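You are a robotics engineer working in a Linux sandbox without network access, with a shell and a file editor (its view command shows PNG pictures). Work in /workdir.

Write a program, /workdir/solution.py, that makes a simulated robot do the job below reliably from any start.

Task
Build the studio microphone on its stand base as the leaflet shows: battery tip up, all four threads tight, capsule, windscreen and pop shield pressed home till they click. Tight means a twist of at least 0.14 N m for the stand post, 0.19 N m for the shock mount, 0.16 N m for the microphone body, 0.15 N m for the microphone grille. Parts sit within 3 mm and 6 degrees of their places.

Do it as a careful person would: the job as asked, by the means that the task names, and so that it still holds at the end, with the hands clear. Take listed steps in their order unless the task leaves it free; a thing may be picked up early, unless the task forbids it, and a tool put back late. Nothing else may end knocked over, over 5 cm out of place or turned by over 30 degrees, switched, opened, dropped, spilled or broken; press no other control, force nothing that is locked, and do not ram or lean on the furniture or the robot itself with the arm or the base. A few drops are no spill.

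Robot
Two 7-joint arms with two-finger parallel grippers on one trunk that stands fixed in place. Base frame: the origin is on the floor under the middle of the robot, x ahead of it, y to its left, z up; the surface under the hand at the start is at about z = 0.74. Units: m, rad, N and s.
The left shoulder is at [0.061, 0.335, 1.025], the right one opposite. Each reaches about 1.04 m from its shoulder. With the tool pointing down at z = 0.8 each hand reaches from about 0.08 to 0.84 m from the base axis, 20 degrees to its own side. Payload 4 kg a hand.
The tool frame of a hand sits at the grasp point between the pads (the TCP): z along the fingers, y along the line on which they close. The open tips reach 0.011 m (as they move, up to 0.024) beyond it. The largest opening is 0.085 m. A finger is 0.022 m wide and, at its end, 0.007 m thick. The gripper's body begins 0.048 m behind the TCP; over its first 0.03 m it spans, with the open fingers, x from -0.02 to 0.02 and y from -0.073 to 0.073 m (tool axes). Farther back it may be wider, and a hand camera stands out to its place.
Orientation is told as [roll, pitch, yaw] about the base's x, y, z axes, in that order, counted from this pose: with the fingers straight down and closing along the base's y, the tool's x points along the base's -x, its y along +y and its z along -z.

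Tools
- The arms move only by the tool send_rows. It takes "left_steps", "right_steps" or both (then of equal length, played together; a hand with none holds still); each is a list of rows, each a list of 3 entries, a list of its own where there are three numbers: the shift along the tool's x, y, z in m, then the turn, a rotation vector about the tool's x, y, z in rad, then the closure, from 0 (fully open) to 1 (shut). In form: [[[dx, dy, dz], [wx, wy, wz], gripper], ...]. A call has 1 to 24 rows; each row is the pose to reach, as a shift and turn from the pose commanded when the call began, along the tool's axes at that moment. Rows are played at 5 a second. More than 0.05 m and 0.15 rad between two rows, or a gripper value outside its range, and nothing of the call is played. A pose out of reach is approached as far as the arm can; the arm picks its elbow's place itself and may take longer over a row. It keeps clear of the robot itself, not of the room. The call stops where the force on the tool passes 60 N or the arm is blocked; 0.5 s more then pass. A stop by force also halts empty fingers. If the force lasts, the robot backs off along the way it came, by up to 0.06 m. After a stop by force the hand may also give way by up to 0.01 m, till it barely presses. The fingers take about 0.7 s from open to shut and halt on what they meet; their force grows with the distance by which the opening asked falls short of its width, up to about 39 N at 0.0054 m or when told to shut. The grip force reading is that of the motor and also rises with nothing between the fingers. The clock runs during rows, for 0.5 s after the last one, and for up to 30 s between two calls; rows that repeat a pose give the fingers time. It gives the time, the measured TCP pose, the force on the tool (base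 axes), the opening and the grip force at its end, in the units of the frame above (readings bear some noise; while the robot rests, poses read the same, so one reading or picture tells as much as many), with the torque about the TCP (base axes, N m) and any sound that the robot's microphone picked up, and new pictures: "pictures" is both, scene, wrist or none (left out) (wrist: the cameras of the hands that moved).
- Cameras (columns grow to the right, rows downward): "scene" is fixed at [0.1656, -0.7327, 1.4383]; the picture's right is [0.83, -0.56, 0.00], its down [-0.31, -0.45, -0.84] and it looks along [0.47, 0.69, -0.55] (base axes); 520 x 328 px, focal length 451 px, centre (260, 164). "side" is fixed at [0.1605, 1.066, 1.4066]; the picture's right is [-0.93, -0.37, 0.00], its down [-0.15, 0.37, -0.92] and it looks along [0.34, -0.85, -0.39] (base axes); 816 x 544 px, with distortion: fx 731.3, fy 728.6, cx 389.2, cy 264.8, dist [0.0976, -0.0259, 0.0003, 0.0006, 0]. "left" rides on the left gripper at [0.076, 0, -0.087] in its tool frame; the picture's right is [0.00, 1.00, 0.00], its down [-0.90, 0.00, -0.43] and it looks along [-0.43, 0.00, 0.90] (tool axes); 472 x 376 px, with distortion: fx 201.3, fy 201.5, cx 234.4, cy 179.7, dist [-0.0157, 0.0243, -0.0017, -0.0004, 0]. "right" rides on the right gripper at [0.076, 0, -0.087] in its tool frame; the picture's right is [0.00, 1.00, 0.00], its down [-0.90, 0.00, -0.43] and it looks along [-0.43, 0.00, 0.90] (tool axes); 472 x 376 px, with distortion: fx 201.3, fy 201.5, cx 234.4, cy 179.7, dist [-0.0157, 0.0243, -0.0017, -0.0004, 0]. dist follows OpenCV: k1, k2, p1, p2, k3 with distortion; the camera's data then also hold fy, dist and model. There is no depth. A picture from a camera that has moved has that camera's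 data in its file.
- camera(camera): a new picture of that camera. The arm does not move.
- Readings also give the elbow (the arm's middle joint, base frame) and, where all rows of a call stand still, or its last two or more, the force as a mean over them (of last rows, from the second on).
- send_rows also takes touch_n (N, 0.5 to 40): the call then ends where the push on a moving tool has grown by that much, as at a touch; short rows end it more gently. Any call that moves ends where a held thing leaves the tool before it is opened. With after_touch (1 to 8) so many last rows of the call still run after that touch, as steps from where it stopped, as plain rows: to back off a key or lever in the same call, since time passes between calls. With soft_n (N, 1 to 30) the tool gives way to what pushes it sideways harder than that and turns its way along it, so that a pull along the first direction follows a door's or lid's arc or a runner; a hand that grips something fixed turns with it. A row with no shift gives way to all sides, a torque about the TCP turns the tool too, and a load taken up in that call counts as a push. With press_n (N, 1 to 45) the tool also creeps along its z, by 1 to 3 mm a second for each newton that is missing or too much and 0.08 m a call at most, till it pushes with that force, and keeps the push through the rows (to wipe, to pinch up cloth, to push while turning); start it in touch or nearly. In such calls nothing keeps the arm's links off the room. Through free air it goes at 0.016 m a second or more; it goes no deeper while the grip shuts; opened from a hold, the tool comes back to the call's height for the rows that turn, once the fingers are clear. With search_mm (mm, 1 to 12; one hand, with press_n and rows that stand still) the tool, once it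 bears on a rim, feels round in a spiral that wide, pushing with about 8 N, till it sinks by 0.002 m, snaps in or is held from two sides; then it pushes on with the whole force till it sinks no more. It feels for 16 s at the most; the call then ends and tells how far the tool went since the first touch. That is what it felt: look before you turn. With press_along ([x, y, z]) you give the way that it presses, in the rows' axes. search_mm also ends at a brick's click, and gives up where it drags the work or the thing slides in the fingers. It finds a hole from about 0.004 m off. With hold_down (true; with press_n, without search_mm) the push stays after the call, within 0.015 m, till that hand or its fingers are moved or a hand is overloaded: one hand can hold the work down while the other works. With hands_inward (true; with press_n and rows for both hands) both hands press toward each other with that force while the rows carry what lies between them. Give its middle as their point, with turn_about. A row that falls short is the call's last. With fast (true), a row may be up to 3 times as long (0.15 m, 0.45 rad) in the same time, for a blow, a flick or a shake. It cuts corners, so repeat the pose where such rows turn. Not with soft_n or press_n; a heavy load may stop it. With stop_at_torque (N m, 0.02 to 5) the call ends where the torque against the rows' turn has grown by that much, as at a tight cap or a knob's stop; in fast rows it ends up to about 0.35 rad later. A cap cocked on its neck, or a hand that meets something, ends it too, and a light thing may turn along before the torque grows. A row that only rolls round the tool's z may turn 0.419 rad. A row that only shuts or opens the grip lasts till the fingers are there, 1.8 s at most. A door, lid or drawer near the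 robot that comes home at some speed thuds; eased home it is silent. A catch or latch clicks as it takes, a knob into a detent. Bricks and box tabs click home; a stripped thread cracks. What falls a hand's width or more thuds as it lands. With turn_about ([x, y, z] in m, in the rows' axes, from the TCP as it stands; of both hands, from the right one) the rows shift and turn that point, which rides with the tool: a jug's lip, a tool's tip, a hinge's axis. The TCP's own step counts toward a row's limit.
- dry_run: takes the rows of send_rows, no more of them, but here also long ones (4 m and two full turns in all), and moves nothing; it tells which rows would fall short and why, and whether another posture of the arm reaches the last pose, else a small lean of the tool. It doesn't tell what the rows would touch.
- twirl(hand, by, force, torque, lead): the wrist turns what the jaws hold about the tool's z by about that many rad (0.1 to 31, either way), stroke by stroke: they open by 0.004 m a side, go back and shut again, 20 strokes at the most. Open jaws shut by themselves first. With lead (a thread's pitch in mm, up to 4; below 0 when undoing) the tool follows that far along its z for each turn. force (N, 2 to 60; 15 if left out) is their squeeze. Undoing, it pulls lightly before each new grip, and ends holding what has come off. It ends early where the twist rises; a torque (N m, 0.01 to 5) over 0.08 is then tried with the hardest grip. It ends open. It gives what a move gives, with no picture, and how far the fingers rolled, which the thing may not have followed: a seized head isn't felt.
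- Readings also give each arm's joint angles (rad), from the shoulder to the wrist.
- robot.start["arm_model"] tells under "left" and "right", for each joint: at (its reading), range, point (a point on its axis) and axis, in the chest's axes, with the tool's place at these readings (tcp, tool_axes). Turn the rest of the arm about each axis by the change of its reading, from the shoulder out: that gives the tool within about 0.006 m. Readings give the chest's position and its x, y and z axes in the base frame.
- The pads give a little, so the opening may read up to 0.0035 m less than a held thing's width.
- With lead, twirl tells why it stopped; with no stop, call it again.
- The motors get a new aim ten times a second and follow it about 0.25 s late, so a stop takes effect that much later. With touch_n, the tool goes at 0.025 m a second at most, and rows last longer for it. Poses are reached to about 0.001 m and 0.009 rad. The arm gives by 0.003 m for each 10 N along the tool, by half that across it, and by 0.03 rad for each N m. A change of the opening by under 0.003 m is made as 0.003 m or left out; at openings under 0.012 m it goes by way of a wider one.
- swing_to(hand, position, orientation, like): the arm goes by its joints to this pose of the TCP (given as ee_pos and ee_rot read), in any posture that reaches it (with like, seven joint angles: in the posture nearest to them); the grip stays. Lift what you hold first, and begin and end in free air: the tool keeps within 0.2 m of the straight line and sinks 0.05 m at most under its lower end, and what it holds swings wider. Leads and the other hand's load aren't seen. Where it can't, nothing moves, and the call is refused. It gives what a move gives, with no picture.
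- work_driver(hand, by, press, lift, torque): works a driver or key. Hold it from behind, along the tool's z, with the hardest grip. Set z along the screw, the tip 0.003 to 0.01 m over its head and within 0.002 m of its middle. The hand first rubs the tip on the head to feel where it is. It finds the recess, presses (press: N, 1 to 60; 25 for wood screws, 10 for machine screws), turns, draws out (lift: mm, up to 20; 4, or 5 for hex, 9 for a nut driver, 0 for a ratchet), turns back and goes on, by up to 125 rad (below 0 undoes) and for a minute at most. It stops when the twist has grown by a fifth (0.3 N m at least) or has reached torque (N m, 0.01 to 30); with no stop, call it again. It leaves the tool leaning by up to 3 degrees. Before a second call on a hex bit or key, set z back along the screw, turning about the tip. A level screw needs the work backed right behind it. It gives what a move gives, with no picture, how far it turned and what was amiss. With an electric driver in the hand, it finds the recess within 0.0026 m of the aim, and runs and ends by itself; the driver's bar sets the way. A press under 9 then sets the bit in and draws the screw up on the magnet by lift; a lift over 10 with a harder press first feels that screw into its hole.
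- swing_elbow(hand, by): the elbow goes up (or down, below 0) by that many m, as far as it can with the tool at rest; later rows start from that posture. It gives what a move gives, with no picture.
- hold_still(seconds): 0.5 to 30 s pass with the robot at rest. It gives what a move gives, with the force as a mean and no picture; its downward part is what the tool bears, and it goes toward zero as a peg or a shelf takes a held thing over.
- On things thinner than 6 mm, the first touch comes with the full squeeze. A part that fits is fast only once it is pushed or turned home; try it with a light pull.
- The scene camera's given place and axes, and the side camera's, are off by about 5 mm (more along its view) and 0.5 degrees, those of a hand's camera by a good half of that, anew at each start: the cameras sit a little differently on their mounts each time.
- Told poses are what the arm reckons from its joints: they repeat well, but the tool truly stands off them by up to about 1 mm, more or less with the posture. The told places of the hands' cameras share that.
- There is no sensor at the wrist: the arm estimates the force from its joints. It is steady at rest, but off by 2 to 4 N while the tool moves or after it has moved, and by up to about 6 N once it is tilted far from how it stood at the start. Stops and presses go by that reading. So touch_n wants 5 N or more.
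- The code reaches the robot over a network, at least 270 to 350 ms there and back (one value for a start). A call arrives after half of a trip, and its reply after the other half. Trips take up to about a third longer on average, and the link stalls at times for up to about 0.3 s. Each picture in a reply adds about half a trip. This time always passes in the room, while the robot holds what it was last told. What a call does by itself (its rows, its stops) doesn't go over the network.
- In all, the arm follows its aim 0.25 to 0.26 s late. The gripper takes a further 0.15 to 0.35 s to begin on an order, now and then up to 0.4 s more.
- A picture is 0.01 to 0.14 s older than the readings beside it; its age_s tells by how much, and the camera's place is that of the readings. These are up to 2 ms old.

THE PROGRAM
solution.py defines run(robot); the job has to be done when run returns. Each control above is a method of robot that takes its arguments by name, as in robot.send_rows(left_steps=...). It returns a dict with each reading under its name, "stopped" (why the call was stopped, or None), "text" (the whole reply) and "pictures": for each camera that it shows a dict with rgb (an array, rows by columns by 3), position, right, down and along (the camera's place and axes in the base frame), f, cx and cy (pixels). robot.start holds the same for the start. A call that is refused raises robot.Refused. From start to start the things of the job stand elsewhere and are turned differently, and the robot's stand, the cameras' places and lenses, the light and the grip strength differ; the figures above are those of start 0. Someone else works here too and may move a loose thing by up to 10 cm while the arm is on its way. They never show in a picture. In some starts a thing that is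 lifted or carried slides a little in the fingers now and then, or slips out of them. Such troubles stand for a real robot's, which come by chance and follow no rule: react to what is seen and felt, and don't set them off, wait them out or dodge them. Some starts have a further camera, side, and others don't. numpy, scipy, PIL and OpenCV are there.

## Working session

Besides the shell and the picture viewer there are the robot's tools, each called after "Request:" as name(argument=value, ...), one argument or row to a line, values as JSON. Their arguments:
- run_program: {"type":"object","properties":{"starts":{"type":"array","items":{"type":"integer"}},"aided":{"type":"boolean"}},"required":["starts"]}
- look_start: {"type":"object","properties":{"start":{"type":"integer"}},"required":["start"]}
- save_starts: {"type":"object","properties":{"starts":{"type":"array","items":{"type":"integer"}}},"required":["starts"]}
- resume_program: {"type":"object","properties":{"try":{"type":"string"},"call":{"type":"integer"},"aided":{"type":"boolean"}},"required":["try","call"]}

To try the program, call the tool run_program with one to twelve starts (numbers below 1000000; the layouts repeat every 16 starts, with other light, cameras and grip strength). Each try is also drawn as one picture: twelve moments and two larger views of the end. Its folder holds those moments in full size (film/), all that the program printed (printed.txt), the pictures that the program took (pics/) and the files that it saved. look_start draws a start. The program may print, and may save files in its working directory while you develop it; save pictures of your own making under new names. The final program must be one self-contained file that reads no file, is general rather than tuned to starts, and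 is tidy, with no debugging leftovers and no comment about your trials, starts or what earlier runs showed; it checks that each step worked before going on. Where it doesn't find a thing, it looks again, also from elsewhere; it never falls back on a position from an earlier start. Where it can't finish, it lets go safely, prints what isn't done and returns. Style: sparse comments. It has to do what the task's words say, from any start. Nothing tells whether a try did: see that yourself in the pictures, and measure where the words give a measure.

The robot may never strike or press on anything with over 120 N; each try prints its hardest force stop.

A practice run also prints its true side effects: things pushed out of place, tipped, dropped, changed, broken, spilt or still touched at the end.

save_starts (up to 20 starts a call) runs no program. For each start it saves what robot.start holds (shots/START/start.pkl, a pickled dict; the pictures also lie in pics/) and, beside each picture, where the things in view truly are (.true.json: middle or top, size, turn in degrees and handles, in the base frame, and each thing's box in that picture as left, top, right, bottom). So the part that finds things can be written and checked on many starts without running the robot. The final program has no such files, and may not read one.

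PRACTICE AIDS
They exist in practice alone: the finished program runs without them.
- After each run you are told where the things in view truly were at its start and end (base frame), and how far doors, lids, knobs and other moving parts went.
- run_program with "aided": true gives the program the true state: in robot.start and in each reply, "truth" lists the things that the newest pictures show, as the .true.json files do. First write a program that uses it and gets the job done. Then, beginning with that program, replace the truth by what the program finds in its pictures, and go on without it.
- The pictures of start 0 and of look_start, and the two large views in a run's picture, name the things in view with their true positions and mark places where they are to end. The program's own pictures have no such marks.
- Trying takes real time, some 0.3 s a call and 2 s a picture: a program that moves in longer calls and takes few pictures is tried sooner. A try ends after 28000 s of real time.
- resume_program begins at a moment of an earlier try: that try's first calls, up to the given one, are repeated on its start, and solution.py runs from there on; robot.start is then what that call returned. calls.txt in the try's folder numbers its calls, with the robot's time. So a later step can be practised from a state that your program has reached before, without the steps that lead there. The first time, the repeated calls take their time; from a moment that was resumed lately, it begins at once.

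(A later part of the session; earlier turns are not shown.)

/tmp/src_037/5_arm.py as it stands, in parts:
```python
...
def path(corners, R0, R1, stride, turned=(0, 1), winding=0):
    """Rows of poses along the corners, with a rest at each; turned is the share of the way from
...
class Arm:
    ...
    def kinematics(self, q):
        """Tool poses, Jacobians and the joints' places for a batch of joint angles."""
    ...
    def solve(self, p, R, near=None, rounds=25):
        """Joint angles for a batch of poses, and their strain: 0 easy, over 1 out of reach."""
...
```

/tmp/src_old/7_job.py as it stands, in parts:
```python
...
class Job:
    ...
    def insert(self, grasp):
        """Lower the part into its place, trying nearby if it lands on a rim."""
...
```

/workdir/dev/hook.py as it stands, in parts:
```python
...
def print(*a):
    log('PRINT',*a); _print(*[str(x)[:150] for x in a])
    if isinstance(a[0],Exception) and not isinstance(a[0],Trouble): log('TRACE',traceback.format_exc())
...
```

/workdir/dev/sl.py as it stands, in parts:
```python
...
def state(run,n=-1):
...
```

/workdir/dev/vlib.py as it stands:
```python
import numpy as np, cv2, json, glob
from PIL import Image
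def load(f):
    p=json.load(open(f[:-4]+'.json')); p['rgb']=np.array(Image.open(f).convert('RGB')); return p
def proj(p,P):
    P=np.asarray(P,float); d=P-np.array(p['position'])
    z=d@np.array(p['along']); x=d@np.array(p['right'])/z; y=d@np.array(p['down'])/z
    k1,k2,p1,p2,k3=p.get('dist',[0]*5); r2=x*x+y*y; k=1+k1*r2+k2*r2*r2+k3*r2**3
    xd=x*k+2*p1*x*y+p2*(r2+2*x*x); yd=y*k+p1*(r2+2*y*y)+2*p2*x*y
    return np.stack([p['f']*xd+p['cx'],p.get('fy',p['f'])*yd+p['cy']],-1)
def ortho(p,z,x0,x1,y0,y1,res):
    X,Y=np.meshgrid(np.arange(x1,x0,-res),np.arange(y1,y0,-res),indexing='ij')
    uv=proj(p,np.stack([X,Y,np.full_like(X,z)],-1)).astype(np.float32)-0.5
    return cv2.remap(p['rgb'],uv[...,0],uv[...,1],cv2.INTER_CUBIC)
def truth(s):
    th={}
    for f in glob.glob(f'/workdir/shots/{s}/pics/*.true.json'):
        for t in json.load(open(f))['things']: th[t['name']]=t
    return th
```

Request:
run_program(
  starts=[112,113,114,115,116,117,118,119,120,121,122,123],
)

```text
start 112: the program ran to its end; ended at 2053 s after 660 calls; force stops 0; side effects: none; picture: runs/037_start112/film.png
truly, at the start (base frame, m): stand base middle [0.546, 0.046, 0.766], turned 112.0 degrees; microphone battery middle [0.737, 0.116, 0.777], turned -111.0 degrees; stand post middle [0.628, -0.08, 0.763], turned -160.0 degrees; shock mount middle [0.741, -0.02, 0.769], turned -29.0 degrees; microphone body middle [0.74, 0.229, 0.774], turned -103.0 degrees; microphone capsule middle [0.745, -0.155, 0.765], turned 79.0 degrees; microphone grille middle [0.776, -0.377, 0.762], turned 82.0 degrees; foam windscreen middle [0.643, -0.208, 0.779], turned -98.0 degrees; pop shield middle [0.687, 0.266, 0.861], turned -89.0 degrees; tuner box middle [0.483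, -0.378, 0.749], turned -3.0 degrees; plectrum tin middle [0.378, -0.38, 0.748], turned -84.0 degrees
truly, at the end (base frame, m): stand base middle [0.445, -0.044, 0.758], turned 36.0 degrees; microphone battery middle [0.445, -0.044, 0.892], turned -90.0 degrees; stand post middle [0.445, -0.044, 0.792], turned 110.0 degrees; shock mount middle [0.445, -0.044, 0.825], turned -42.0 degrees; microphone body middle [0.445, -0.044, 0.864], turned 118.0 degrees; microphone capsule middle [0.445, -0.044, 0.92], turned 115.0 degrees; microphone grille middle [0.445, -0.044, 0.923], turned 168.0 degrees; foam windscreen middle [0.445, -0.044, 0.934], turned -118.0 degrees; pop shield middle [0.476, -0.087, 0.865], turned 38.0 degrees; yellow plug middle [0.589, 0.581, 0.747], turned -90.0 degrees; yellow plug middle [0.589, 0.621, 0.747], turned -90.0 degrees; mailer left back ear middle [0.56, -0.55, 0.741], turned to 0.0 degrees (shut 90.0, open 0.0); blue plug middle [0.604, 0.537, 0.747], turned -90.0 degrees; mailer back wall middle [0.561, -0.685, 0.741], turned to -0.0 degrees (shut 90.0, open 0.0); mailer left outer wall middle [0.463, -0.545, 0.741], turned to 0.0 degrees (shut 90.0, open 0.0); blue plug middle [0.604, 0.497, 0.747], turned -90.0 degrees
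truly, parts that move: mailer left back ear turns from 90 (shut) to 0 (open) degrees: 0 at the start, 0 to 0 on the way, 0 at the end; mailer back wall turns from 90 (shut) to 0 (open) degrees: -0 at the start, -0 to -0 on the way, -0 at the end; mailer left outer wall turns from 90 (shut) to 0 (open) degrees: 0 at the start, 0 to 0 on the way, 0 at the end; mailer left wall top turns from 90 (shut) to 0 (open) degrees: 0 at the start, 0 to 0 on the way, 0 at the end; mailer left lid wing turns from 90 (shut) to 0 (open) degrees: 0 at the start, 0 to 0 on the way, 0 at the end; mailer lid turns from 90 (shut) to 0 (open) degrees: -0 at the start, -0 to -0 on the way, -0 at the end; mailer left inner wall turns from 90 (shut) to 0 (open) degrees: 0 at the start, 0 to 0 on the way, 0 at the end; mailer tuck flap turns from 90 (shut) to 0 (open) degrees: -0 at the start, -0 to -0 on the way, -0 at the end
the windscreen slipped out of the fingers
the pop shield did not click home

start 113: the program ran to its end; ended at 809 s after 200 calls; force stops 0; side effects: none; picture: runs/037_start113/film.png
truly, at the start (base frame, m): stand base middle [0.439, -0.067, 0.766], turned 90.0 degrees; microphone battery middle [0.634, -0.224, 0.777], turned -107.0 degrees; stand post middle [0.487, -0.21, 0.763], turned -105.0 degrees; shock mount middle [0.656, 0.231, 0.769], turned -46.0 degrees; microphone body middle [0.644, 0.14, 0.774], turned 38.0 degrees; microphone capsule middle [0.59, -0.054, 0.765], turned -100.0 degrees; microphone grille middle [0.611, -0.134, 0.774], turned 131.0 degrees; foam windscreen middle [0.532, -0.301, 0.779], turned -5.0 degrees; pop shield middle [0.576, 0.184, 0.861], turned -91.0 degrees
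truly, at the end (base frame, m): stand base middle [0.345, -0.045, 0.758], turned 50.0 degrees; microphone battery middle [0.634, -0.224, 0.777], turned -107.0 degrees; stand post middle [0.345, -0.045, 0.792], turned 134.0 degrees; shock mount middle [0.345, -0.045, 0.825], turned -53.0 degrees; microphone body middle [0.644, 0.14, 0.774], turned 38.0 degrees; microphone capsule middle [0.59, -0.054, 0.765], turned -100.0 degrees; microphone grille middle [0.611, -0.134, 0.774], turned 131.0 degrees; foam windscreen middle [0.532, -0.301, 0.779], turned -5.0 degrees; pop shield middle [0.575, 0.184, 0.861], turned -91.0 degrees; patch bay middle [0.536, 0.695, 0.766], turned -90.0 degrees; yellow plug middle [0.489, 0.521, 0.747], turned -90.0 degrees; yellow plug middle [0.489, 0.481, 0.747], turned -90.0 degrees; green plug middle [0.702, 0.603, 0.747], turned 0.0 degrees; blue plug middle [0.504, 0.437, 0.747], turned -90.0 degrees; microphone board middle [0.709, -0.048, 0.754], turned -91.0 degrees; blue plug middle [0.504, 0.397, 0.747], turned -90.0 degrees
truly, parts that move: mailer left lid wing turns from 90 (shut) to 0 (open) degrees: 0 at the start, 0 to 0 on the way, 0 at the end; mailer left back ear turns from 90 (shut) to 0 (open) degrees: 0 at the start, 0 to 0 on the way, 0 at the end; mailer left wall top turns from 90 (shut) to 0 (open) degrees: 0 at the start, 0 to 0 on the way, 0 at the end; mailer left inner wall turns from 90 (shut) to 0 (open) degrees: 0 at the start, 0 to 0 on the way, 0 at the end; mailer left outer wall turns from 90 (shut) to 0 (open) degrees: 0 at the start, 0 to 0 on the way, 0 at the end
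the right arm finds no way
the right arm finds no way
the right arm finds no way
the right arm finds no way
the right arm finds no way
the right arm finds no way
the right arm finds no way
Not fitted: body, battery, capsule, grille, windscreen, pop shield

start 114: the program ran to its end; ended at 1847 s after 582 calls; force stops 0; side effects: none; picture: runs/037_start114/film.png
truly, at the start (base frame, m): stand base middle [0.635, -0.015, 0.77], turned -90.0 degrees; microphone battery middle [0.761, -0.122, 0.777], turned -109.0 degrees; stand post middle [0.736, 0.133, 0.763], turned -93.0 degrees; shock mount middle [0.571, 0.149, 0.769], turned -117.0 degrees; microphone body middle [0.756, 0.208, 0.774], turned -149.0 degrees; microphone capsule middle [0.74, -0.257, 0.765], turned -145.0 degrees; microphone grille middle [0.677, -0.126, 0.774], turned -56.0 degrees; foam windscreen middle [0.556, -0.292, 0.776], turned -7.0 degrees; pop shield middle [0.673, 0.213, 0.861], turned -90.0 degrees; blue plug middle [0.604, 0.397, 0.747], turned -90.0 degrees; blue plug middle [0.604, 0.437, 0.747], turned -90.0 degrees; yellow plug middle [0.589, 0.481, 0.747], turned -90.0 degrees; yellow plug middle [0.589, 0.521, 0.747], turned -90.0 degrees
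truly, at the end (base frame, m): stand base middle [0.424, -0.035, 0.758], turned 40.0 degrees; microphone battery middle [0.424, -0.035, 0.892], turned -74.0 degrees; stand post middle [0.424, -0.035, 0.792], turned 148.0 degrees; shock mount middle [0.424, -0.035, 0.825], turned -128.0 degrees; microphone body middle [0.424, -0.035, 0.864], turned -145.0 degrees; microphone capsule middle [0.424, -0.035, 0.92], turned 130.0 degrees; microphone grille middle [0.424, -0.035, 0.923], turned -90.0 degrees; foam windscreen middle [0.424, -0.035, 0.934], turned 24.0 degrees; pop shield middle [0.458, -0.076, 0.865], turned 39.0 degrees; patch bay middle [0.636, 0.695, 0.766], turned -90.0 degrees; mailer left back ear middle [0.56, -0.65, 0.741], turned to 0.0 degrees (shut 90.0, open 0.0); yellow plug middle [0.589, 0.521, 0.747], turned -90.0 degrees; mailer left wall top middle [0.463, -0.61, 0.741], turned to 0.0 degrees (shut 90.0, open 0.0); mailer left inner wall middle [0.463, -0.576, 0.741], turned to 0.0 degrees (shut 90.0, open 0.0); mailer left outer wall middle [0.463, -0.645, 0.741], turned to 0.0 degrees (shut 90.0, open 0.0); album middle [0.598, -0.505, 0.748], turned -95.0 degrees
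truly, parts that move: mailer left back ear turns from 90 (shut) to 0 (open) degrees: 0 at the start, 0 to 0 on the way, 0 at the end; mailer left wall top turns from 90 (shut) to 0 (open) degrees: 0 at the start, 0 to 0 on the way, 0 at the end; mailer left inner wall turns from 90 (shut) to 0 (open) degrees: 0 at the start, 0 to 0 on the way, 0 at the end; mailer left outer wall turns from 90 (shut) to 0 (open) degrees: 0 at the start, 0 to 0 on the way, 0 at the end; mailer left lid wing turns from 90 (shut) to 0 (open) degrees: 0 at the start, 0 to 0 on the way, 0 at the end; mailer back wall turns from 90 (shut) to 0 (open) degrees: -0 at the start, -0 to -0 on the way, -0 at the end
the body is no longer where it was

start 115: the program ran to its end; ended at 1640 s after 506 calls; force stops 0; side effects: none; picture: runs/037_start115/film.png
truly, at the start (base frame, m): stand base middle [0.524, -0.137, 0.77], turned 110.0 degrees; microphone battery middle [0.652, -0.279, 0.777], turned -73.0 degrees; stand post middle [0.664, -0.06, 0.763], turned -143.0 degrees; shock mount middle [0.469, 0.096, 0.769], turned 177.0 degrees; microphone body middle [0.668, 0.032, 0.774], turned 67.0 degrees; microphone capsule middle [0.534, -0.382, 0.765], turned -171.0 degrees; microphone grille middle [0.332, -0.364, 0.762], turned -21.0 degrees; foam windscreen middle [0.621, -0.371, 0.779], turned -112.0 degrees; pop shield middle [0.593, 0.082, 0.861], turned -91.0 degrees
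truly, at the end (base frame, m): stand base middle [0.349, -0.042, 0.758], turned 42.0 degrees; microphone battery middle [0.349, -0.042, 0.892], turned -75.0 degrees; stand post middle [0.349, -0.042, 0.792], turned 155.0 degrees; shock mount middle [0.349, -0.042, 0.825], turned 137.0 degrees; microphone body middle [0.349, -0.042, 0.864], turned 150.0 degrees; microphone capsule middle [0.349, -0.042, 0.92], turned -49.0 degrees; microphone grille middle [0.349, -0.042, 0.923], turned -121.0 degrees; foam windscreen middle [0.349, -0.042, 0.934], turned -84.0 degrees; pop shield middle [0.385, -0.082, 0.865], turned 45.0 degrees; patch bay middle [0.536, 0.595, 0.766], turned -90.0 degrees; album middle [0.498, -0.605, 0.748], turned -95.0 degrees; tuner box middle [0.383, -0.578, 0.749], turned -3.0 degrees; green plug middle [0.662, 0.503, 0.747], turned 0.0 degrees; mailer left lid wing middle [0.559, -0.764, 0.741], turned to 0.0 degrees (shut 90.0, open 0.0); mailer left back ear middle [0.46, -0.75, 0.741], turned to 0.0 degrees (shut 90.0, open 0.0); yellow plug middle [0.489, 0.421, 0.747], turned -90.0 degrees
truly, parts that move: mailer left lid wing turns from 90 (shut) to 0 (open) degrees: 0 at the start, 0 to 0 on the way, 0 at the end; mailer left back ear turns from 90 (shut) to 0 (open) degrees: 0 at the start, 0 to 0 on the way, 0 at the end; mailer left inner wall turns from 90 (shut) to 0 (open) degrees: 0 at the start, 0 to 0 on the way, 0 at the end; mailer left wall top turns from 90 (shut) to 0 (open) degrees: 0 at the start, 0 to 0 on the way, 0 at the end; mailer left outer wall turns from 90 (shut) to 0 (open) degrees: 0 at the start, 0 to 0 on the way, 0 at the end
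the grille is no longer where it was

start 116: the program ran to its end; ended at 1741 s after 514 calls; force stops 0; side effects: none; picture: runs/037_start116/film.png
truly, at the start (base frame, m): stand base middle [0.507, 0.076, 0.768], turned 67.0 degrees; microphone battery middle [0.665, 0.13, 0.777], turned -170.0 degrees; stand post middle [0.692, 0.286, 0.763], turned -63.0 degrees; shock mount middle [0.535, 0.274, 0.769], turned 18.0 degrees; microphone body middle [0.662, 0.058, 0.774], turned -100.0 degrees; microphone capsule middle [0.543, -0.181, 0.765], turned -61.0 degrees; microphone grille middle [0.689, -0.14, 0.774], turned 110.0 degrees; foam windscreen middle [0.664, -0.025, 0.779], turned -136.0 degrees; pop shield middle [0.642, 0.299, 0.861], turned -93.0 degrees
truly, at the end (base frame, m): stand base middle [0.374, -0.035, 0.758], turned 36.0 degrees; microphone battery middle [0.374, -0.035, 0.892], turned -166.0 degrees; stand post middle [0.374, -0.035, 0.792], turned 138.0 degrees; shock mount middle [0.374, -0.035, 0.825], turned 18.0 degrees; microphone body middle [0.374, -0.035, 0.864], turned 128.0 degrees; microphone capsule middle [0.374, -0.035, 0.92], turned -164.0 degrees; microphone grille middle [0.374, -0.035, 0.923], turned -80.0 degrees; foam windscreen middle [0.374, -0.035, 0.934], turned -133.0 degrees; pop shield middle [0.405, -0.077, 0.865], turned 35.0 degrees; yellow plug middle [0.539, 0.581, 0.747], turned -90.0 degrees; yellow plug middle [0.539, 0.621, 0.747], turned -90.0 degrees; blue plug middle [0.554, 0.537, 0.747], turned -90.0 degrees; mailer left back ear middle [0.51, -0.55, 0.741], turned to 0.0 degrees (shut 90.0, open 0.0); mailer left lid wing middle [0.609, -0.564, 0.741],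 turned to 0.0 degrees (shut 90.0, open 0.0); mailer back wall middle [0.511, -0.685, 0.741], turned to -0.0 degrees (shut 90.0, open 0.0); blue plug middle [0.554, 0.497, 0.747], turned -90.0 degrees
truly, parts that move: mailer left back ear turns from 90 (shut) to 0 (open) degrees: 0 at the start, 0 to 0 on the way, 0 at the end; mailer left lid wing turns from 90 (shut) to 0 (open) degrees: 0 at the start, 0 to 0 on the way, 0 at the end; mailer back wall turns from 90 (shut) to 0 (open) degrees: -0 at the start, -0 to -0 on the way, -0 at the end; mailer lid turns from 90 (shut) to 0 (open) degrees: -0 at the start, -0 to -0 on the way, -0 at the end; mailer left outer wall turns from 90 (shut) to 0 (open) degrees: 0 at the start, 0 to 0 on the way, 0 at the end; mailer left wall top turns from 90 (shut) to 0 (open) degrees: 0 at the start, 0 to 0 on the way, 0 at the end; mailer left inner wall turns from 90 (shut) to 0 (open) degrees: 0 at the start, 0 to 0 on the way, 0 at the end; mailer tuck flap turns from 90 (shut) to 0 (open) degrees: -0 at the start, -0 to -0 on the way, -0 at the end

start 117: the program ran to its end; ended at 1650 s after 501 calls; force stops 0; side effects: none; picture: runs/037_start117/film.png
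truly, at the start (base frame, m): stand base middle [0.534, 0.026, 0.77], turned -90.0 degrees; microphone battery middle [0.482, -0.175, 0.777], turned 98.0 degrees; stand post middle [0.45, 0.295, 0.763], turned -114.0 degrees; shock mount middle [0.51, 0.289, 0.769], turned -91.0 degrees; microphone body middle [0.642, 0.21, 0.774], turned 36.0 degrees; microphone capsule middle [0.406, -0.135, 0.753], turned -148.0 degrees; microphone grille middle [0.466, -0.309, 0.768], turned -93.0 degrees; foam windscreen middle [0.603, -0.111, 0.779], turned 18.0 degrees; pop shield middle [0.571, 0.254, 0.861], turned -90.0 degrees
truly, at the end (base frame, m): stand base middle [0.326, 0.002, 0.758], turned 33.0 degrees; microphone battery middle [0.327, 0.002, 0.892], turned 89.0 degrees; stand post middle [0.326, 0.002, 0.792], turned 123.0 degrees; shock mount middle [0.326, 0.002, 0.825], turned -121.0 degrees; microphone body middle [0.326, 0.002, 0.864], turned -130.0 degrees; microphone capsule middle [0.326, 0.002, 0.92], turned -83.0 degrees; microphone grille middle [0.326, 0.002, 0.923], turned 105.0 degrees; foam windscreen middle [0.326, 0.002, 0.934], turned 17.0 degrees; pop shield middle [0.355, -0.043, 0.865], turned 33.0 degrees; yellow plug middle [0.489, 0.581, 0.747], turned -90.0 degrees; yellow plug middle [0.489, 0.621, 0.747], turned -90.0 degrees; blue plug middle [0.504, 0.537, 0.747], turned -90.0 degrees; mailer left lid wing middle [0.559, -0.564, 0.741], turned to 0.0 degrees (shut 90.0, open 0.0); yellow patch lead middle [0.609, 0.601, 0.743]; blue plug middle [0.504, 0.497, 0.747], turned -90.0 degrees; mailer lid middle [0.557, -0.685, 0.741], turned to -0.0 degrees (shut 90.0, open 0.0)
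truly, parts that move: mailer left lid wing turns from 90 (shut) to 0 (open) degrees: 0 at the start, 0 to 0 on the way, 0 at the end; mailer lid turns from 90 (shut) to 0 (open) degrees: -0 at the start, -0 to -0 on the way, -0 at the end; mailer left back ear turns from 90 (shut) to 0 (open) degrees: 0 at the start, 0 to 0 on the way, 0 at the end; mailer back wall turns from 90 (shut) to 0 (open) degrees: -0 at the start, -0 to -0 on the way, -0 at the end; mailer tuck flap turns from 90 (shut) to 0 (open) degrees: -0 at the start, -0 to -0 on the way, -0 at the end; mailer left outer wall turns from 90 (shut) to 0 (open) degrees: 0 at the start, 0 to 0 on the way, 0 at the end; mailer right back ear turns from 90 (shut) to 0 (open) degrees: 0 at the start, 0 to 0 on the way, 0 at the end; mailer left inner wall turns from 90 (shut) to 0 (open) degrees: 0 at the start, 0 to 0 on the way, 0 at the end

start 118: the program ran to its end; ended at 1955 s after 590 calls; force stops 0; side effects: none; picture: runs/037_start118/film.png
truly, at the start (base frame, m): stand base middle [0.517, -0.129, 0.77], turned -164.0 degrees; microphone battery middle [0.52, -0.269, 0.777], turned 16.0 degrees; stand post middle [0.476, 0.155, 0.763], turned -126.0 degrees; shock mount middle [0.63, 0.119, 0.769], turned 65.0 degrees; microphone body middle [0.453, 0.088, 0.774], turned -132.0 degrees; microphone capsule middle [0.469, -0.279, 0.765], turned -142.0 degrees; microphone grille middle [0.65, -0.066, 0.774], turned 165.0 degrees; foam windscreen middle [0.646, -0.316, 0.779], turned 28.0 degrees; pop shield middle [0.561, 0.13, 0.861], turned -87.0 degrees
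truly, at the end (base frame, m): stand base middle [0.323, -0.05, 0.758], turned 43.0 degrees; microphone battery middle [0.323, -0.05, 0.892], turned 23.0 degrees; stand post middle [0.323, -0.05, 0.792], turned 10.0 degrees; shock mount middle [0.323, -0.05, 0.825], turned 29.0 degrees; microphone body middle [0.323, -0.05, 0.864], turned 153.0 degrees; microphone capsule middle [0.323, -0.05, 0.92], turned -97.0 degrees; microphone grille middle [0.323, -0.05, 0.923], turned 122.0 degrees; foam windscreen middle [0.323, -0.05, 0.934], turned 30.0 degrees; pop shield middle [0.359, -0.089, 0.865], turned 42.0 degrees; patch bay middle [0.536, 0.695, 0.766], turned -90.0 degrees; yellow plug middle [0.489, 0.521, 0.747], turned -90.0 degrees; mailer left lid wing middle [0.559, -0.664, 0.741], turned to 0.0 degrees (shut 90.0, open 0.0); album middle [0.498, -0.505, 0.748], turned -95.0 degrees; mailer left back ear middle [0.46, -0.65, 0.741], turned to 0.0 degrees (shut 90.0, open 0.0); green plug middle [0.662, 0.603, 0.747], turned 0.0 degrees; yellow plug middle [0.489, 0.481, 0.747], turned -90.0 degrees
truly, parts that move: mailer left lid wing turns from 90 (shut) to 0 (open) degrees: 0 at the start, 0 to 0 on the way, 0 at the end; mailer left back ear turns from 90 (shut) to 0 (open) degrees: 0 at the start, 0 to 0 on the way, 0 at the end; mailer left wall top turns from 90 (shut) to 0 (open) degrees: 0 at the start, 0 to 0 on the way, 0 at the end; mailer left inner wall turns from 90 (shut) to 0 (open) degrees: 0 at the start, 0 to 0 on the way, 0 at the end; mailer left outer wall turns from 90 (shut) to 0 (open) degrees: 0 at the start, 0 to 0 on the way, 0 at the end
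the post slipped out of the fingers
the pop shield is out of the hands' reach

start 119: the program ran to its end; ended at 1842 s after 558 calls; force stops 0; side effects: none; picture: runs/037_start119/film.png
truly, at the start (base frame, m): stand base middle [0.579, -0.103, 0.768], turned -4.0 degrees; microphone battery middle [0.753, 0.016, 0.777], turned 77.0 degrees; stand post middle [0.629, -0.261, 0.763], turned 99.0 degrees; shock mount middle [0.584, 0.136, 0.769], turned 48.0 degrees; microphone body middle [0.768, -0.178, 0.774], turned -150.0 degrees; microphone capsule middle [0.793, -0.052, 0.765], turned 1.0 degrees; microphone grille middle [0.494, -0.459, 0.762], turned 63.0 degrees; foam windscreen middle [0.751, -0.321, 0.779], turned -134.0 degrees; pop shield middle [0.695, 0.119, 0.861], turned -90.0 degrees; tuner box middle [0.483, -0.578, 0.749], turned -3.0 degrees; plectrum tin middle [0.378, -0.58, 0.748], turned -84.0 degrees
truly, at the end (base frame, m): stand base middle [0.449, -0.049, 0.758], turned 43.0 degrees; microphone battery middle [0.449, -0.049, 0.892], turned 70.0 degrees; stand post middle [0.449, -0.049, 0.792], turned 155.0 degrees; shock mount middle [0.449, -0.049, 0.825], turned 69.0 degrees; microphone body middle [0.449, -0.049, 0.864], turned 116.0 degrees; microphone capsule middle [0.449, -0.049, 0.92], turned 169.0 degrees; microphone grille middle [0.449, -0.049, 0.923], turned -3.0 degrees; foam windscreen middle [0.449, -0.049, 0.934], turned -133.0 degrees; pop shield middle [0.485, -0.088, 0.865], turned 44.0 degrees; patch bay middle [0.636, 0.595, 0.766], turned -90.0 degrees; tuner box middle [0.483, -0.578, 0.749], turned -3.0 degrees; album middle [0.598, -0.605, 0.748], turned -95.0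 degrees; mailer left inner wall middle [0.463, -0.676, 0.741], turned to 0.0 degrees (shut 90.0, open 0.0); mailer left wall top middle [0.463, -0.71, 0.741], turned to 0.0 degrees (shut 90.0, open 0.0); plectrum tin middle [0.378, -0.58, 0.748], turned -84.0 degrees; mailer left back ear middle [0.56, -0.75, 0.741], turned to 0.0 degrees (shut 90.0, open 0.0)
truly, parts that move: mailer left inner wall turns from 90 (shut) to 0 (open) degrees: 0 at the start, 0 to 0 on the way, 0 at the end; mailer left wall top turns from 90 (shut) to 0 (open) degrees: 0 at the start, 0 to 0 on the way, 0 at the end; mailer left back ear turns from 90 (shut) to 0 (open) degrees: 0 at the start, 0 to 0 on the way, 0 at the end; mailer left outer wall turns from 90 (shut) to 0 (open) degrees: 0 at the start, 0 to 0 on the way, 0 at the end

start 120: the program ran to its end; ended at 1898 s after 609 calls; force stops 0; side effects: none; picture: runs/037_start120/film.png
truly, at the start (base frame, m): stand base middle [0.506, -0.111, 0.768], turned -11.0 degrees; microphone battery middle [0.503, -0.351, 0.765], turned 132.0 degrees; stand post middle [0.556, 0.05, 0.763], turned -60.0 degrees; shock mount middle [0.509, 0.134, 0.769], turned -43.0 degrees; microphone body middle [0.704, -0.123, 0.774], turned -161.0 degrees; microphone capsule middle [0.59, -0.355, 0.765], turned -118.0 degrees; microphone grille middle [0.616, -0.232, 0.774], turned 170.0 degrees; foam windscreen middle [0.696, -0.33, 0.779], turned 7.0 degrees; pop shield middle [0.616, 0.111, 0.861], turned -87.0 degrees; blue plug middle [0.554, 0.347, 0.747], turned -90.0 degrees; blue plug middle [0.554, 0.387, 0.747], turned -90.0 degrees
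truly, at the end (base frame, m): stand base middle [0.373, 0.01, 0.758], turned 36.0 degrees; microphone battery middle [0.373, 0.01, 0.892], turned 131.0 degrees; stand post middle [0.373, 0.01, 0.792], turned 131.0 degrees; shock mount middle [0.373, 0.01, 0.825], turned -78.0 degrees; microphone body middle [0.373, 0.01, 0.864], turned 141.0 degrees; microphone capsule middle [0.373, 0.01, 0.92], turned -100.0 degrees; microphone grille middle [0.373, 0.01, 0.923], turned 149.0 degrees; foam windscreen middle [0.373, 0.01, 0.934], turned 2.0 degrees; pop shield middle [0.404, -0.033, 0.865], turned 37.0 degrees; patch bay middle [0.586, 0.645, 0.766], turned -90.0 degrees; album middle [0.548, -0.555, 0.748], turned -95.0 degrees; mailer left back ear middle [0.51, -0.7, 0.741], turned to 0.0 degrees (shut 90.0, open 0.0); tuner box middle [0.433, -0.528, 0.749], turned -3.0 degrees; yellow plug middle [0.539, 0.471, 0.747], turned -90.0 degrees; mailer left inner wall middle [0.413, -0.626, 0.741], turned to 0.0 degrees (shut 90.0, open 0.0); mailer left lid wing middle [0.609, -0.714, 0.741], turned to 0.0 degrees (shut 90.0, open 0.0)
truly, parts that move: mailer left back ear turns from 90 (shut) to 0 (open) degrees: 0 at the start, 0 to 0 on the way, 0 at the end; mailer left inner wall turns from 90 (shut) to 0 (open) degrees: 0 at the start, 0 to 0 on the way, 0 at the end; mailer left lid wing turns from 90 (shut) to 0 (open) degrees: 0 at the start, 0 to 0 on the way, 0 at the end; mailer left wall top turns from 90 (shut) to 0 (open) degrees: 0 at the start, 0 to 0 on the way, 0 at the end; mailer left outer wall turns from 90 (shut) to 0 (open) degrees: 0 at the start, 0 to 0 on the way, 0 at the end
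the post is no longer where it was
the post slipped out of the fingers
the pop shield is out of the hands' reach

start 121: the program ran to its end; ended at 1761 s after 565 calls; force stops 0; side effects: none; picture: runs/037_start121/film.png
truly, at the start (base frame, m): stand base middle [0.615, -0.172, 0.77], turned 102.0 degrees; microphone battery middle [0.43, -0.393, 0.747], turned 90.0 degrees; stand post middle [0.444, -0.146, 0.758], turned 147.0 degrees; shock mount middle [0.466, 0.059, 0.769], turned -168.0 degrees; microphone body middle [0.651, 0.013, 0.774], turned -19.0 degrees; microphone capsule middle [0.665, -0.32, 0.765], turned -158.0 degrees; microphone grille middle [0.479, -0.337, 0.774], turned -113.0 degrees; foam windscreen middle [0.599, -0.404, 0.779], turned -146.0 degrees; pop shield middle [0.584, 0.085, 0.861], turned -90.0 degrees
truly, at the end (base frame, m): stand base middle [0.339, -0.037, 0.758], turned 38.0 degrees; microphone battery middle [0.339, -0.037, 0.892], turned -69.0 degrees; stand post middle [0.339, -0.037, 0.792], turned 84.0 degrees; shock mount middle [0.339, -0.037, 0.825], turned 168.0 degrees; microphone body middle [0.339, -0.037, 0.864], turned 90.0 degrees; microphone capsule middle [0.339, -0.037, 0.92], turned -89.0 degrees; microphone grille middle [0.339, -0.037, 0.923], turned 95.0 degrees; foam windscreen middle [0.339, -0.037, 0.934], turned -118.0 degrees; pop shield middle [0.372, -0.079, 0.865], turned 38.0 degrees; patch bay middle [0.536, 0.595, 0.766], turned -90.0 degrees; album middle [0.498, -0.605, 0.748], turned -95.0 degrees; green plug middle [0.662, 0.503, 0.747], turned 0.0 degrees; tuner box middle [0.383, -0.578, 0.749], turned -3.0 degrees; mailer left lid wing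 middle [0.559, -0.764, 0.741], turned to 0.0 degrees (shut 90.0, open 0.0); mailer left back ear middle [0.46, -0.75, 0.741], turned to 0.0 degrees (shut 90.0, open 0.0); green plug middle [0.702, 0.503, 0.747], turned 0.0 degrees
truly, parts that move: mailer left lid wing turns from 90 (shut) to 0 (open) degrees: 0 at the start, 0 to 0 on the way, 0 at the end; mailer left back ear turns from 90 (shut) to 0 (open) degrees: 0 at the start, 0 to 0 on the way, 0 at the end; mailer left inner wall turns from 90 (shut) to 0 (open) degrees: 0 at the start, 0 to 0 on the way, 0 at the end; mailer left wall top turns from 90 (shut) to 0 (open) degrees: 0 at the start, 0 to 0 on the way, 0 at the end; mailer left outer wall turns from 90 (shut) to 0 (open) degrees: 0 at the start, 0 to 0 on the way, 0 at the end

start 122: the program ran to its end; ended at 1672 s after 504 calls; force stops 0; side effects: none; picture: runs/037_start122/film.png
truly, at the start (base frame, m): stand base middle [0.535, -0.015, 0.77], turned -89.0 degrees; microphone battery middle [0.47, -0.278, 0.777], turned 0.0 degrees; stand post middle [0.464, 0.078, 0.763], turned -83.0 degrees; shock mount middle [0.507, 0.253, 0.769], turned -22.0 degrees; microphone body middle [0.645, 0.207, 0.774], turned -24.0 degrees; microphone capsule middle [0.592, -0.317, 0.753], turned -86.0 degrees; microphone grille middle [0.451, -0.169, 0.773], turned -179.0 degrees; foam windscreen middle [0.57, -0.18, 0.779], turned -172.0 degrees; pop shield middle [0.569, 0.213, 0.861], turned -89.0 degrees
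truly, at the end (base frame, m): stand base middle [0.328, -0.039, 0.758], turned 43.0 degrees; microphone battery middle [0.328, -0.038, 0.892], turned -6.0 degrees; stand post middle [0.328, -0.039, 0.792], turned 124.0 degrees; shock mount middle [0.328, -0.039, 0.825], turned -26.0 degrees; microphone body middle [0.328, -0.039, 0.864], turned 156.0 degrees; microphone capsule middle [0.328, -0.039, 0.92], turned 153.0 degrees; microphone grille middle [0.328, -0.039, 0.923], turned 163.0 degrees; foam windscreen middle [0.328, -0.039, 0.934], turned -145.0 degrees; pop shield middle [0.364, -0.078, 0.865], turned 42.0 degrees; patch bay middle [0.536, 0.695, 0.766], turned -90.0 degrees; mailer left lid wing middle [0.559, -0.664, 0.741], turned to 0.0 degrees (shut 90.0, open 0.0); yellow plug middle [0.489, 0.521, 0.747], turned -90.0 degrees; album middle [0.498, -0.505, 0.748], turned -95.0 degrees; mailer left back ear middle [0.46, -0.65, 0.741], turned to 0.0 degrees (shut 90.0, open 0.0); green plug middle [0.662, 0.603, 0.747], turned 0.0 degrees; yellow plug middle [0.489, 0.481, 0.747], turned -90.0 degrees
truly, parts that move: mailer left lid wing turns from 90 (shut) to 0 (open) degrees: 0 at the start, 0 to 0 on the way, 0 at the end; mailer left back ear turns from 90 (shut) to 0 (open) degrees: 0 at the start, 0 to 0 on the way, 0 at the end; mailer left wall top turns from 90 (shut) to 0 (open) degrees: 0 at the start, 0 to 0 on the way, 0 at the end; mailer left inner wall turns from 90 (shut) to 0 (open) degrees: 0 at the start, 0 to 0 on the way, 0 at the end; mailer left outer wall turns from 90 (shut) to 0 (open) degrees: 0 at the start, 0 to 0 on the way, 0 at the end

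start 123: the program ran to its end; ended at 1778 s after 559 calls; force stops 0; side effects: none; picture: runs/037_start123/film.png
truly, at the start (base frame, m): stand base middle [0.532, -0.114, 0.77], turned 166.0 degrees; microphone battery middle [0.718, -0.37, 0.777], turned 80.0 degrees; stand post middle [0.494, 0.153, 0.751], turned 168.0 degrees; shock mount middle [0.574, 0.109, 0.769], turned 38.0 degrees; microphone body middle [0.704, -0.063, 0.774], turned -31.0 degrees; microphone capsule middle [0.662, -0.379, 0.765], turned 118.0 degrees; microphone grille middle [0.638, -0.283, 0.774], turned 93.0 degrees; foam windscreen middle [0.714, -0.192, 0.779], turned 113.0 degrees; pop shield middle [0.637, 0.12, 0.861], turned -90.0 degrees; blue plug middle [0.554, 0.297, 0.747], turned -90.0 degrees; blue plug middle [0.554, 0.337, 0.747], turned -90.0 degrees; yellow plug middle [0.539, 0.381, 0.747], turned -90.0 degrees; yellow plug middle [0.539, 0.421, 0.747], turned -90.0 degrees
truly, at the end (base frame, m): stand base middle [0.389, -0.048, 0.758], turned 26.0 degrees; microphone battery middle [0.389, -0.048, 0.892], turned 69.0 degrees; stand post middle [0.389, -0.048, 0.792], turned 92.0 degrees; shock mount middle [0.389, -0.048, 0.825], turned 3.0 degrees; microphone body middle [0.389, -0.048, 0.864], turned 106.0 degrees; microphone capsule middle [0.389, -0.048, 0.92], turned -73.0 degrees; microphone grille middle [0.389, -0.048, 0.923], turned 113.0 degrees; foam windscreen middle [0.389, -0.048, 0.934], turned 148.0 degrees; pop shield middle [0.413, -0.095, 0.865], turned 26.0 degrees; patch bay middle [0.586, 0.595, 0.766], turned -90.0 degrees; album middle [0.548, -0.605, 0.748], turned -95.0 degrees; tuner box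 middle [0.433, -0.578, 0.749], turned -3.0 degrees; mailer left inner wall middle [0.413, -0.676, 0.741], turned to 0.0 degrees (shut 90.0, open 0.0); mailer left back ear middle [0.51, -0.75, 0.741], turned to 0.0 degrees (shut 90.0, open 0.0); mailer left wall top middle [0.413, -0.71, 0.741], turned to 0.0 degrees (shut 90.0, open 0.0); yellow plug middle [0.539, 0.421, 0.747], turned -90.0 degrees
truly, parts that move: mailer left inner wall turns from 90 (shut) to 0 (open) degrees: 0 at the start, 0 to 0 on the way, 0 at the end; mailer left back ear turns from 90 (shut) to 0 (open) degrees: 0 at the start, 0 to 0 on the way, 0 at the end; mailer left wall top turns from 90 (shut) to 0 (open) degrees: 0 at the start, 0 to 0 on the way, 0 at the end; mailer left lid wing turns from 90 (shut) to 0 (open) degrees: 0 at the start, 0 to 0 on the way, 0 at the end; mailer left outer wall turns from 90 (shut) to 0 (open) degrees: 0 at the start, 0 to 0 on the way, 0 at the end; mailer lid turns from 90 (shut) to 0 (open) degrees: -0 at the start, -0 to -0 on the way, -0 at the end
```

```bash
cd /workdir; tail -32 runs/037_start113/log.txt | cut -c1-200; grep -c TRACE runs/037*/log.txt | grep -v ':0'; for d in runs/037*; do echo $(basename $d) $(grep ' there ' $d/log.txt | awk '{printf "%s/%s ",$4,$6}'); done
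```

```text
138  435 tower at (342.6 -43.0 758.0) tilt 0
142  452 review 1 shock mount at (655.9 229.2 768.5) tilt 5 q 2.1 
145  461 review 2 shock mount at (656.9 229.7 767.9) tilt 3 q 2.3 
146  467 pick shock mount l S a0 lean 3 m12 w54
152  476 there 6657 q 2.20 d 0.6
156  490     touch at +8.2 F [0.1 0.3 0.3]
159  494 set shock mount (498.6 -3.5 752.0)
164  511 review 1 shock mount at (499.8 -5.3 769.0) tilt 0 q 2.9 
166  518 review 2 shock mount at (500.6 -3.6 769.0) tilt 0 q 2.7 
167  524 pick shock mount r F a0 lean 0 m12 w54
173  533 there 8566 q 2.75 d 2.6
180  549 hold at (380.3 -76.9 874.6) tilt 0
183  559     touch at +8.8 F [-2.5 -0.4  4. ]
184  609     twirl 12.6 None [-0.15, -0.32, -0.04] []
185  675     twirl 5.9 the twist at the wrist rose to the torque asked for [-0.13, -0.44, -0.15] []
191  686     touch at +5.2 F [-1.6 -1.   2.7]
193  690 felt (-1.8)
193  690 == step body
194  692 PRINT the right arm finds no way
194  692 == step body
195  712 PRINT the right arm finds no way
195  712 == step body
196  733 PRINT the right arm finds no way
196  733 == step body
197  752 PRINT the right arm finds no way
197  752 == step body
198  770 PRINT the right arm finds no way
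198  770 == step body
199  789 PRINT the right arm finds no way
200  809 PRINT the right arm finds no way
200  809 PRINT Not fitted: body, battery, capsule, grille, windscreen, pop shield
200  809 end real 962 cpu 203
037_start112 23245/2.76 2494/1.85 1850/1.95 1817/1.63 7001/2.90 6604/2.77 5783/1.98 6151/2.52 581/1.91 1042/2.65 2162/2.78 1973/2.42 2212/2.76 5302/2.30 5600/2.79 9477/3.42 9517/3.44 2374/0.99 7285/3.12
037_start113 23766/3.23 1963/1.71 2388/1.14 6657/2.20 8566/2.75
037_start114 22916/3.41 2781/2.53 1897/1.97 1947/1.75 7658/2.68 7151/2.77 8086/2.55 5027/0.10 6985/2.09 6791/2.68 1131/2.24 1148/2.80 1966/2.38 2394/2.50 6264/2.61 6102/2.70 10030/3.25 10226/3.53 2442/0.87
037_start115 22879/3.32 1932/1.97 2013/0.95 7056/2.66 6948/2.80 8274/2.26 6732/2.97 1123/2.72 2107/2.62 2406/1.53 7219/1.34 6195/2.62 6019/2.62 10179/3.54 2448/0.86
037_start116 23122/3.12 2601/1.97 2089/1.92 2022/1.21 7811/2.67 7180/2.46 7692/1.59 6872/2.91 1128/2.45 1156/2.88 2389/2.48 2462/2.78 6220/2.27 6161/2.51 10357/3.44 17043/1.02
037_start117 23215/3.47 2470/1.32 2005/1.36 7186/2.57 7247/2.92 7026/2.22 6895/2.79 1144/2.76 2277/2.34 2461/2.47 5846/2.93 6264/2.36 6287/2.62 10453/3.48 2829/0.87
037_start118 22965/3.28 2305/2.28 2767/1.53 2193/1.77 2112/1.37 7588/2.82 7810/2.64 8472/2.32 7412/2.83 1204/2.14 2348/2.39 2594/2.67 7550/2.20 6799/2.28 6587/2.84 10922/3.41 2897/0.96
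037_start119 22859/3.27 3045/2.57 2209/1.75 2223/1.22 7911/2.53 7978/2.74 8699/2.14 7628/2.87 1315/2.40 1276/2.63 2495/2.76 2394/2.51 2728/2.46 6921/1.93 6931/2.74 10654/3.55 2561/0.86
037_start120 22614/2.89 1365/-0.13 2890/0.87 2772/1.06 2039/1.52 2077/1.07 7382/2.50 7445/2.77 7103/2.03 7116/2.89 1187/1.54 2182/2.31 2515/2.71 6408/2.06 6247/2.63 10119/3.47 2628/0.83
037_start121 23538/3.55 1988/1.77 2223/1.06 7728/2.34 7793/2.83 7546/3.14 8087/2.20 7499/2.85 1727/2.76 1232/2.34 1241/2.74 2235/2.42 2664/2.56 6196/2.24 6820/2.39 10908/3.17 10762/3.56 2715/1.00
037_start122 22898/3.57 2108/2.02 2057/0.96 7258/2.33 7339/2.70 9033/3.06 7959/1.91 6947/2.83 1150/2.22 1916/2.51 2471/2.67 6272/2.38 6274/2.86 10417/3.49 2652/1.12
037_start123 22732/3.24 2653/1.28 2095/1.96 2018/0.92 6946/2.61 7095/2.92 7381/2.52 6820/2.88 1136/1.90 2146/2.24 2435/2.36 6344/2.63 6207/2.55 10373/3.48 2447/0.92
```

View /workdir/runs/037_start113/film.png

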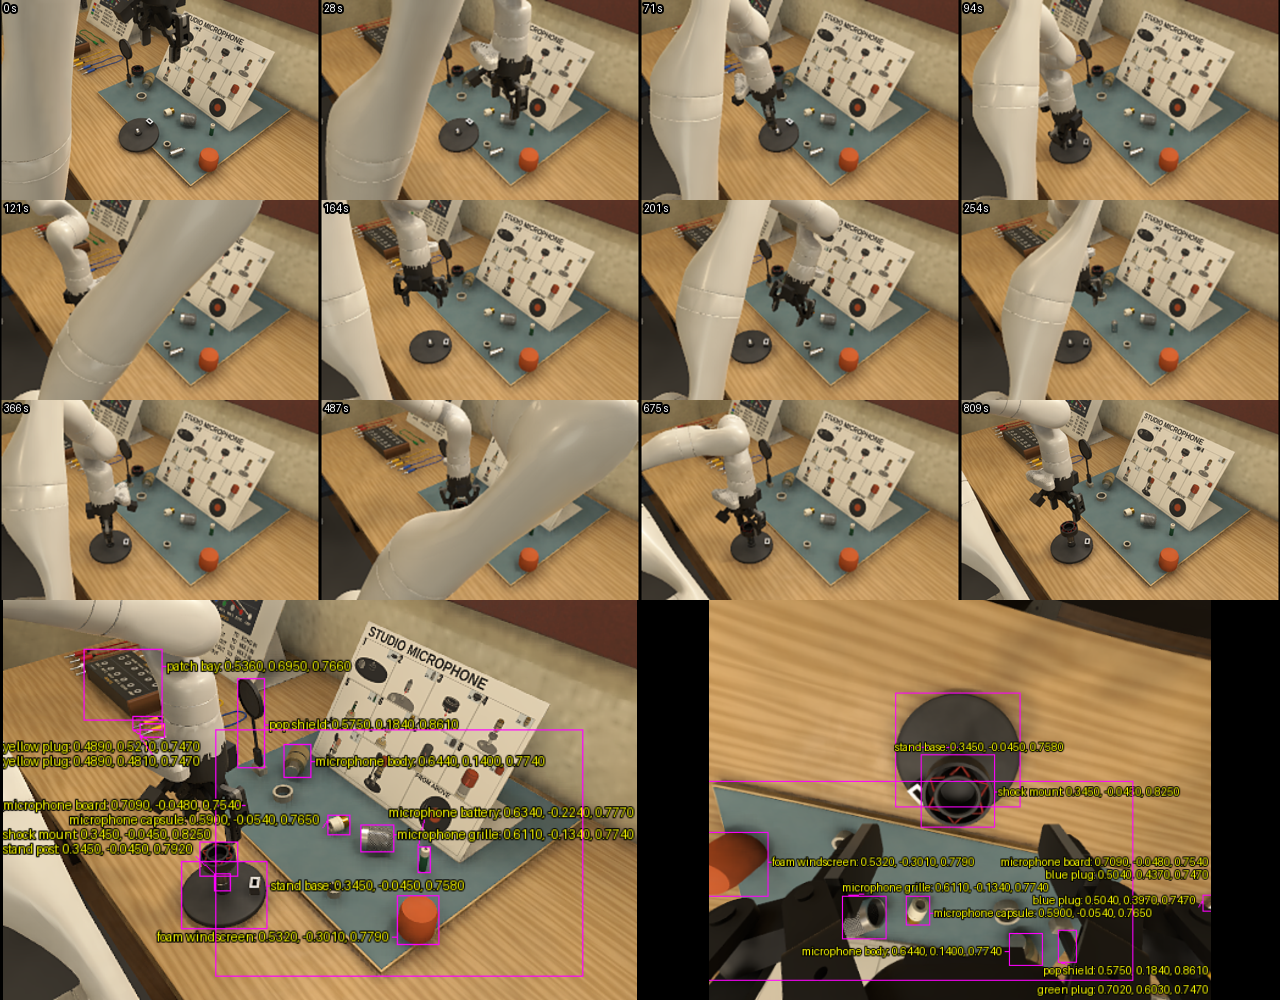

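```bash
cd /workdir && export OMP_NUM_THREADS=1 OPENBLAS_NUM_THREADS=1 && tail -22 runs/037_start113/calls.txt | cut -c1-220; cat > /tmp/a.py <<'E'
import sys; sys.path.insert(0,'/workdir/dev')
from sl import *
np.set_printoptions(precision=3,suppress=True,linewidth=200)
for n in (193,194,198):
    sc,arms=state('037_start113',n); a=arms['right']; q,s=a.solve(a.p[None],a.R[None]); print(n,a.p,a.q,'model',q,s, a.kinematics(np.array([q[0],a.q]))[3][:,3])
print(a.limits)
E
python3 /tmp/a.py; sed -n 1,200p runs/037_start113/log.txt | grep -n -i "posture\|twirl"
```

```text
179 548.6 s send_rows
180 548.9 s camera
181 551.9 s send_rows
182 553.1 s send_rows
183 558.9 s send_rows
184 608.6 s twirl
185 675.2 s twirl
186 676.6 s send_rows
187 678.4 s send_rows
188 679.8 s send_rows
189 681.2 s send_rows
190 682.4 s send_rows
191 686.2 s send_rows
192 687.9 s send_rows
193 689.5 s send_rows
194 692.0 s swing_elbow
195 712.1 s swing_elbow
196 732.9 s swing_elbow
197 751.9 s swing_elbow
198 770.1 s swing_elbow
199 789.1 s swing_elbow
200 808.7 s swing_elbow
193 [ 0.342 -0.043  0.903] [ 1.637  1.176  1.854  1.895 -1.1    1.693 -2.578] model [[ 0.791  0.394 -0.001  1.867  0.004  0.885  2.567]] [0.] [[ 0.178 -0.219  1.413]
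 [ 0.048  0.061  1.181]]
194 [ 0.342 -0.043  0.904] [ 1.562  0.611  1.164  1.894 -0.637  1.079 -3.058] model [[ 0.792  0.394 -0.001  1.867  0.005  0.885  2.566]] [0.] [[ 0.177 -0.219  1.413]
 [ 0.071 -0.084  1.366]]
198 [ 0.342 -0.043  0.904] [ 1.562  0.613  1.166  1.894 -0.637  1.079 -3.058] model [[ 0.792  0.394 -0.001  1.868  0.005  0.884  2.566]] [0.] [[ 0.177 -0.219  1.413]
 [ 0.071 -0.083  1.366]]
[[-3.054 -2.199 -3.054  0.035 -3.054 -2.042 -3.054]
 [ 3.054  2.199  3.054  2.531  3.054  2.042  3.054]]
24:124  366     twirl 12.6 None [-0.15, -0.17, -0.14] []
25:125  407     twirl 6.5 the twist at the wrist rose to the torque asked for [-0.09, -0.18, -0.07] []
42:184  609     twirl 12.6 None [-0.15, -0.32, -0.04] []
43:185  675     twirl 5.9 the twist at the wrist rose to the torque asked for [-0.13, -0.44, -0.15] []
```

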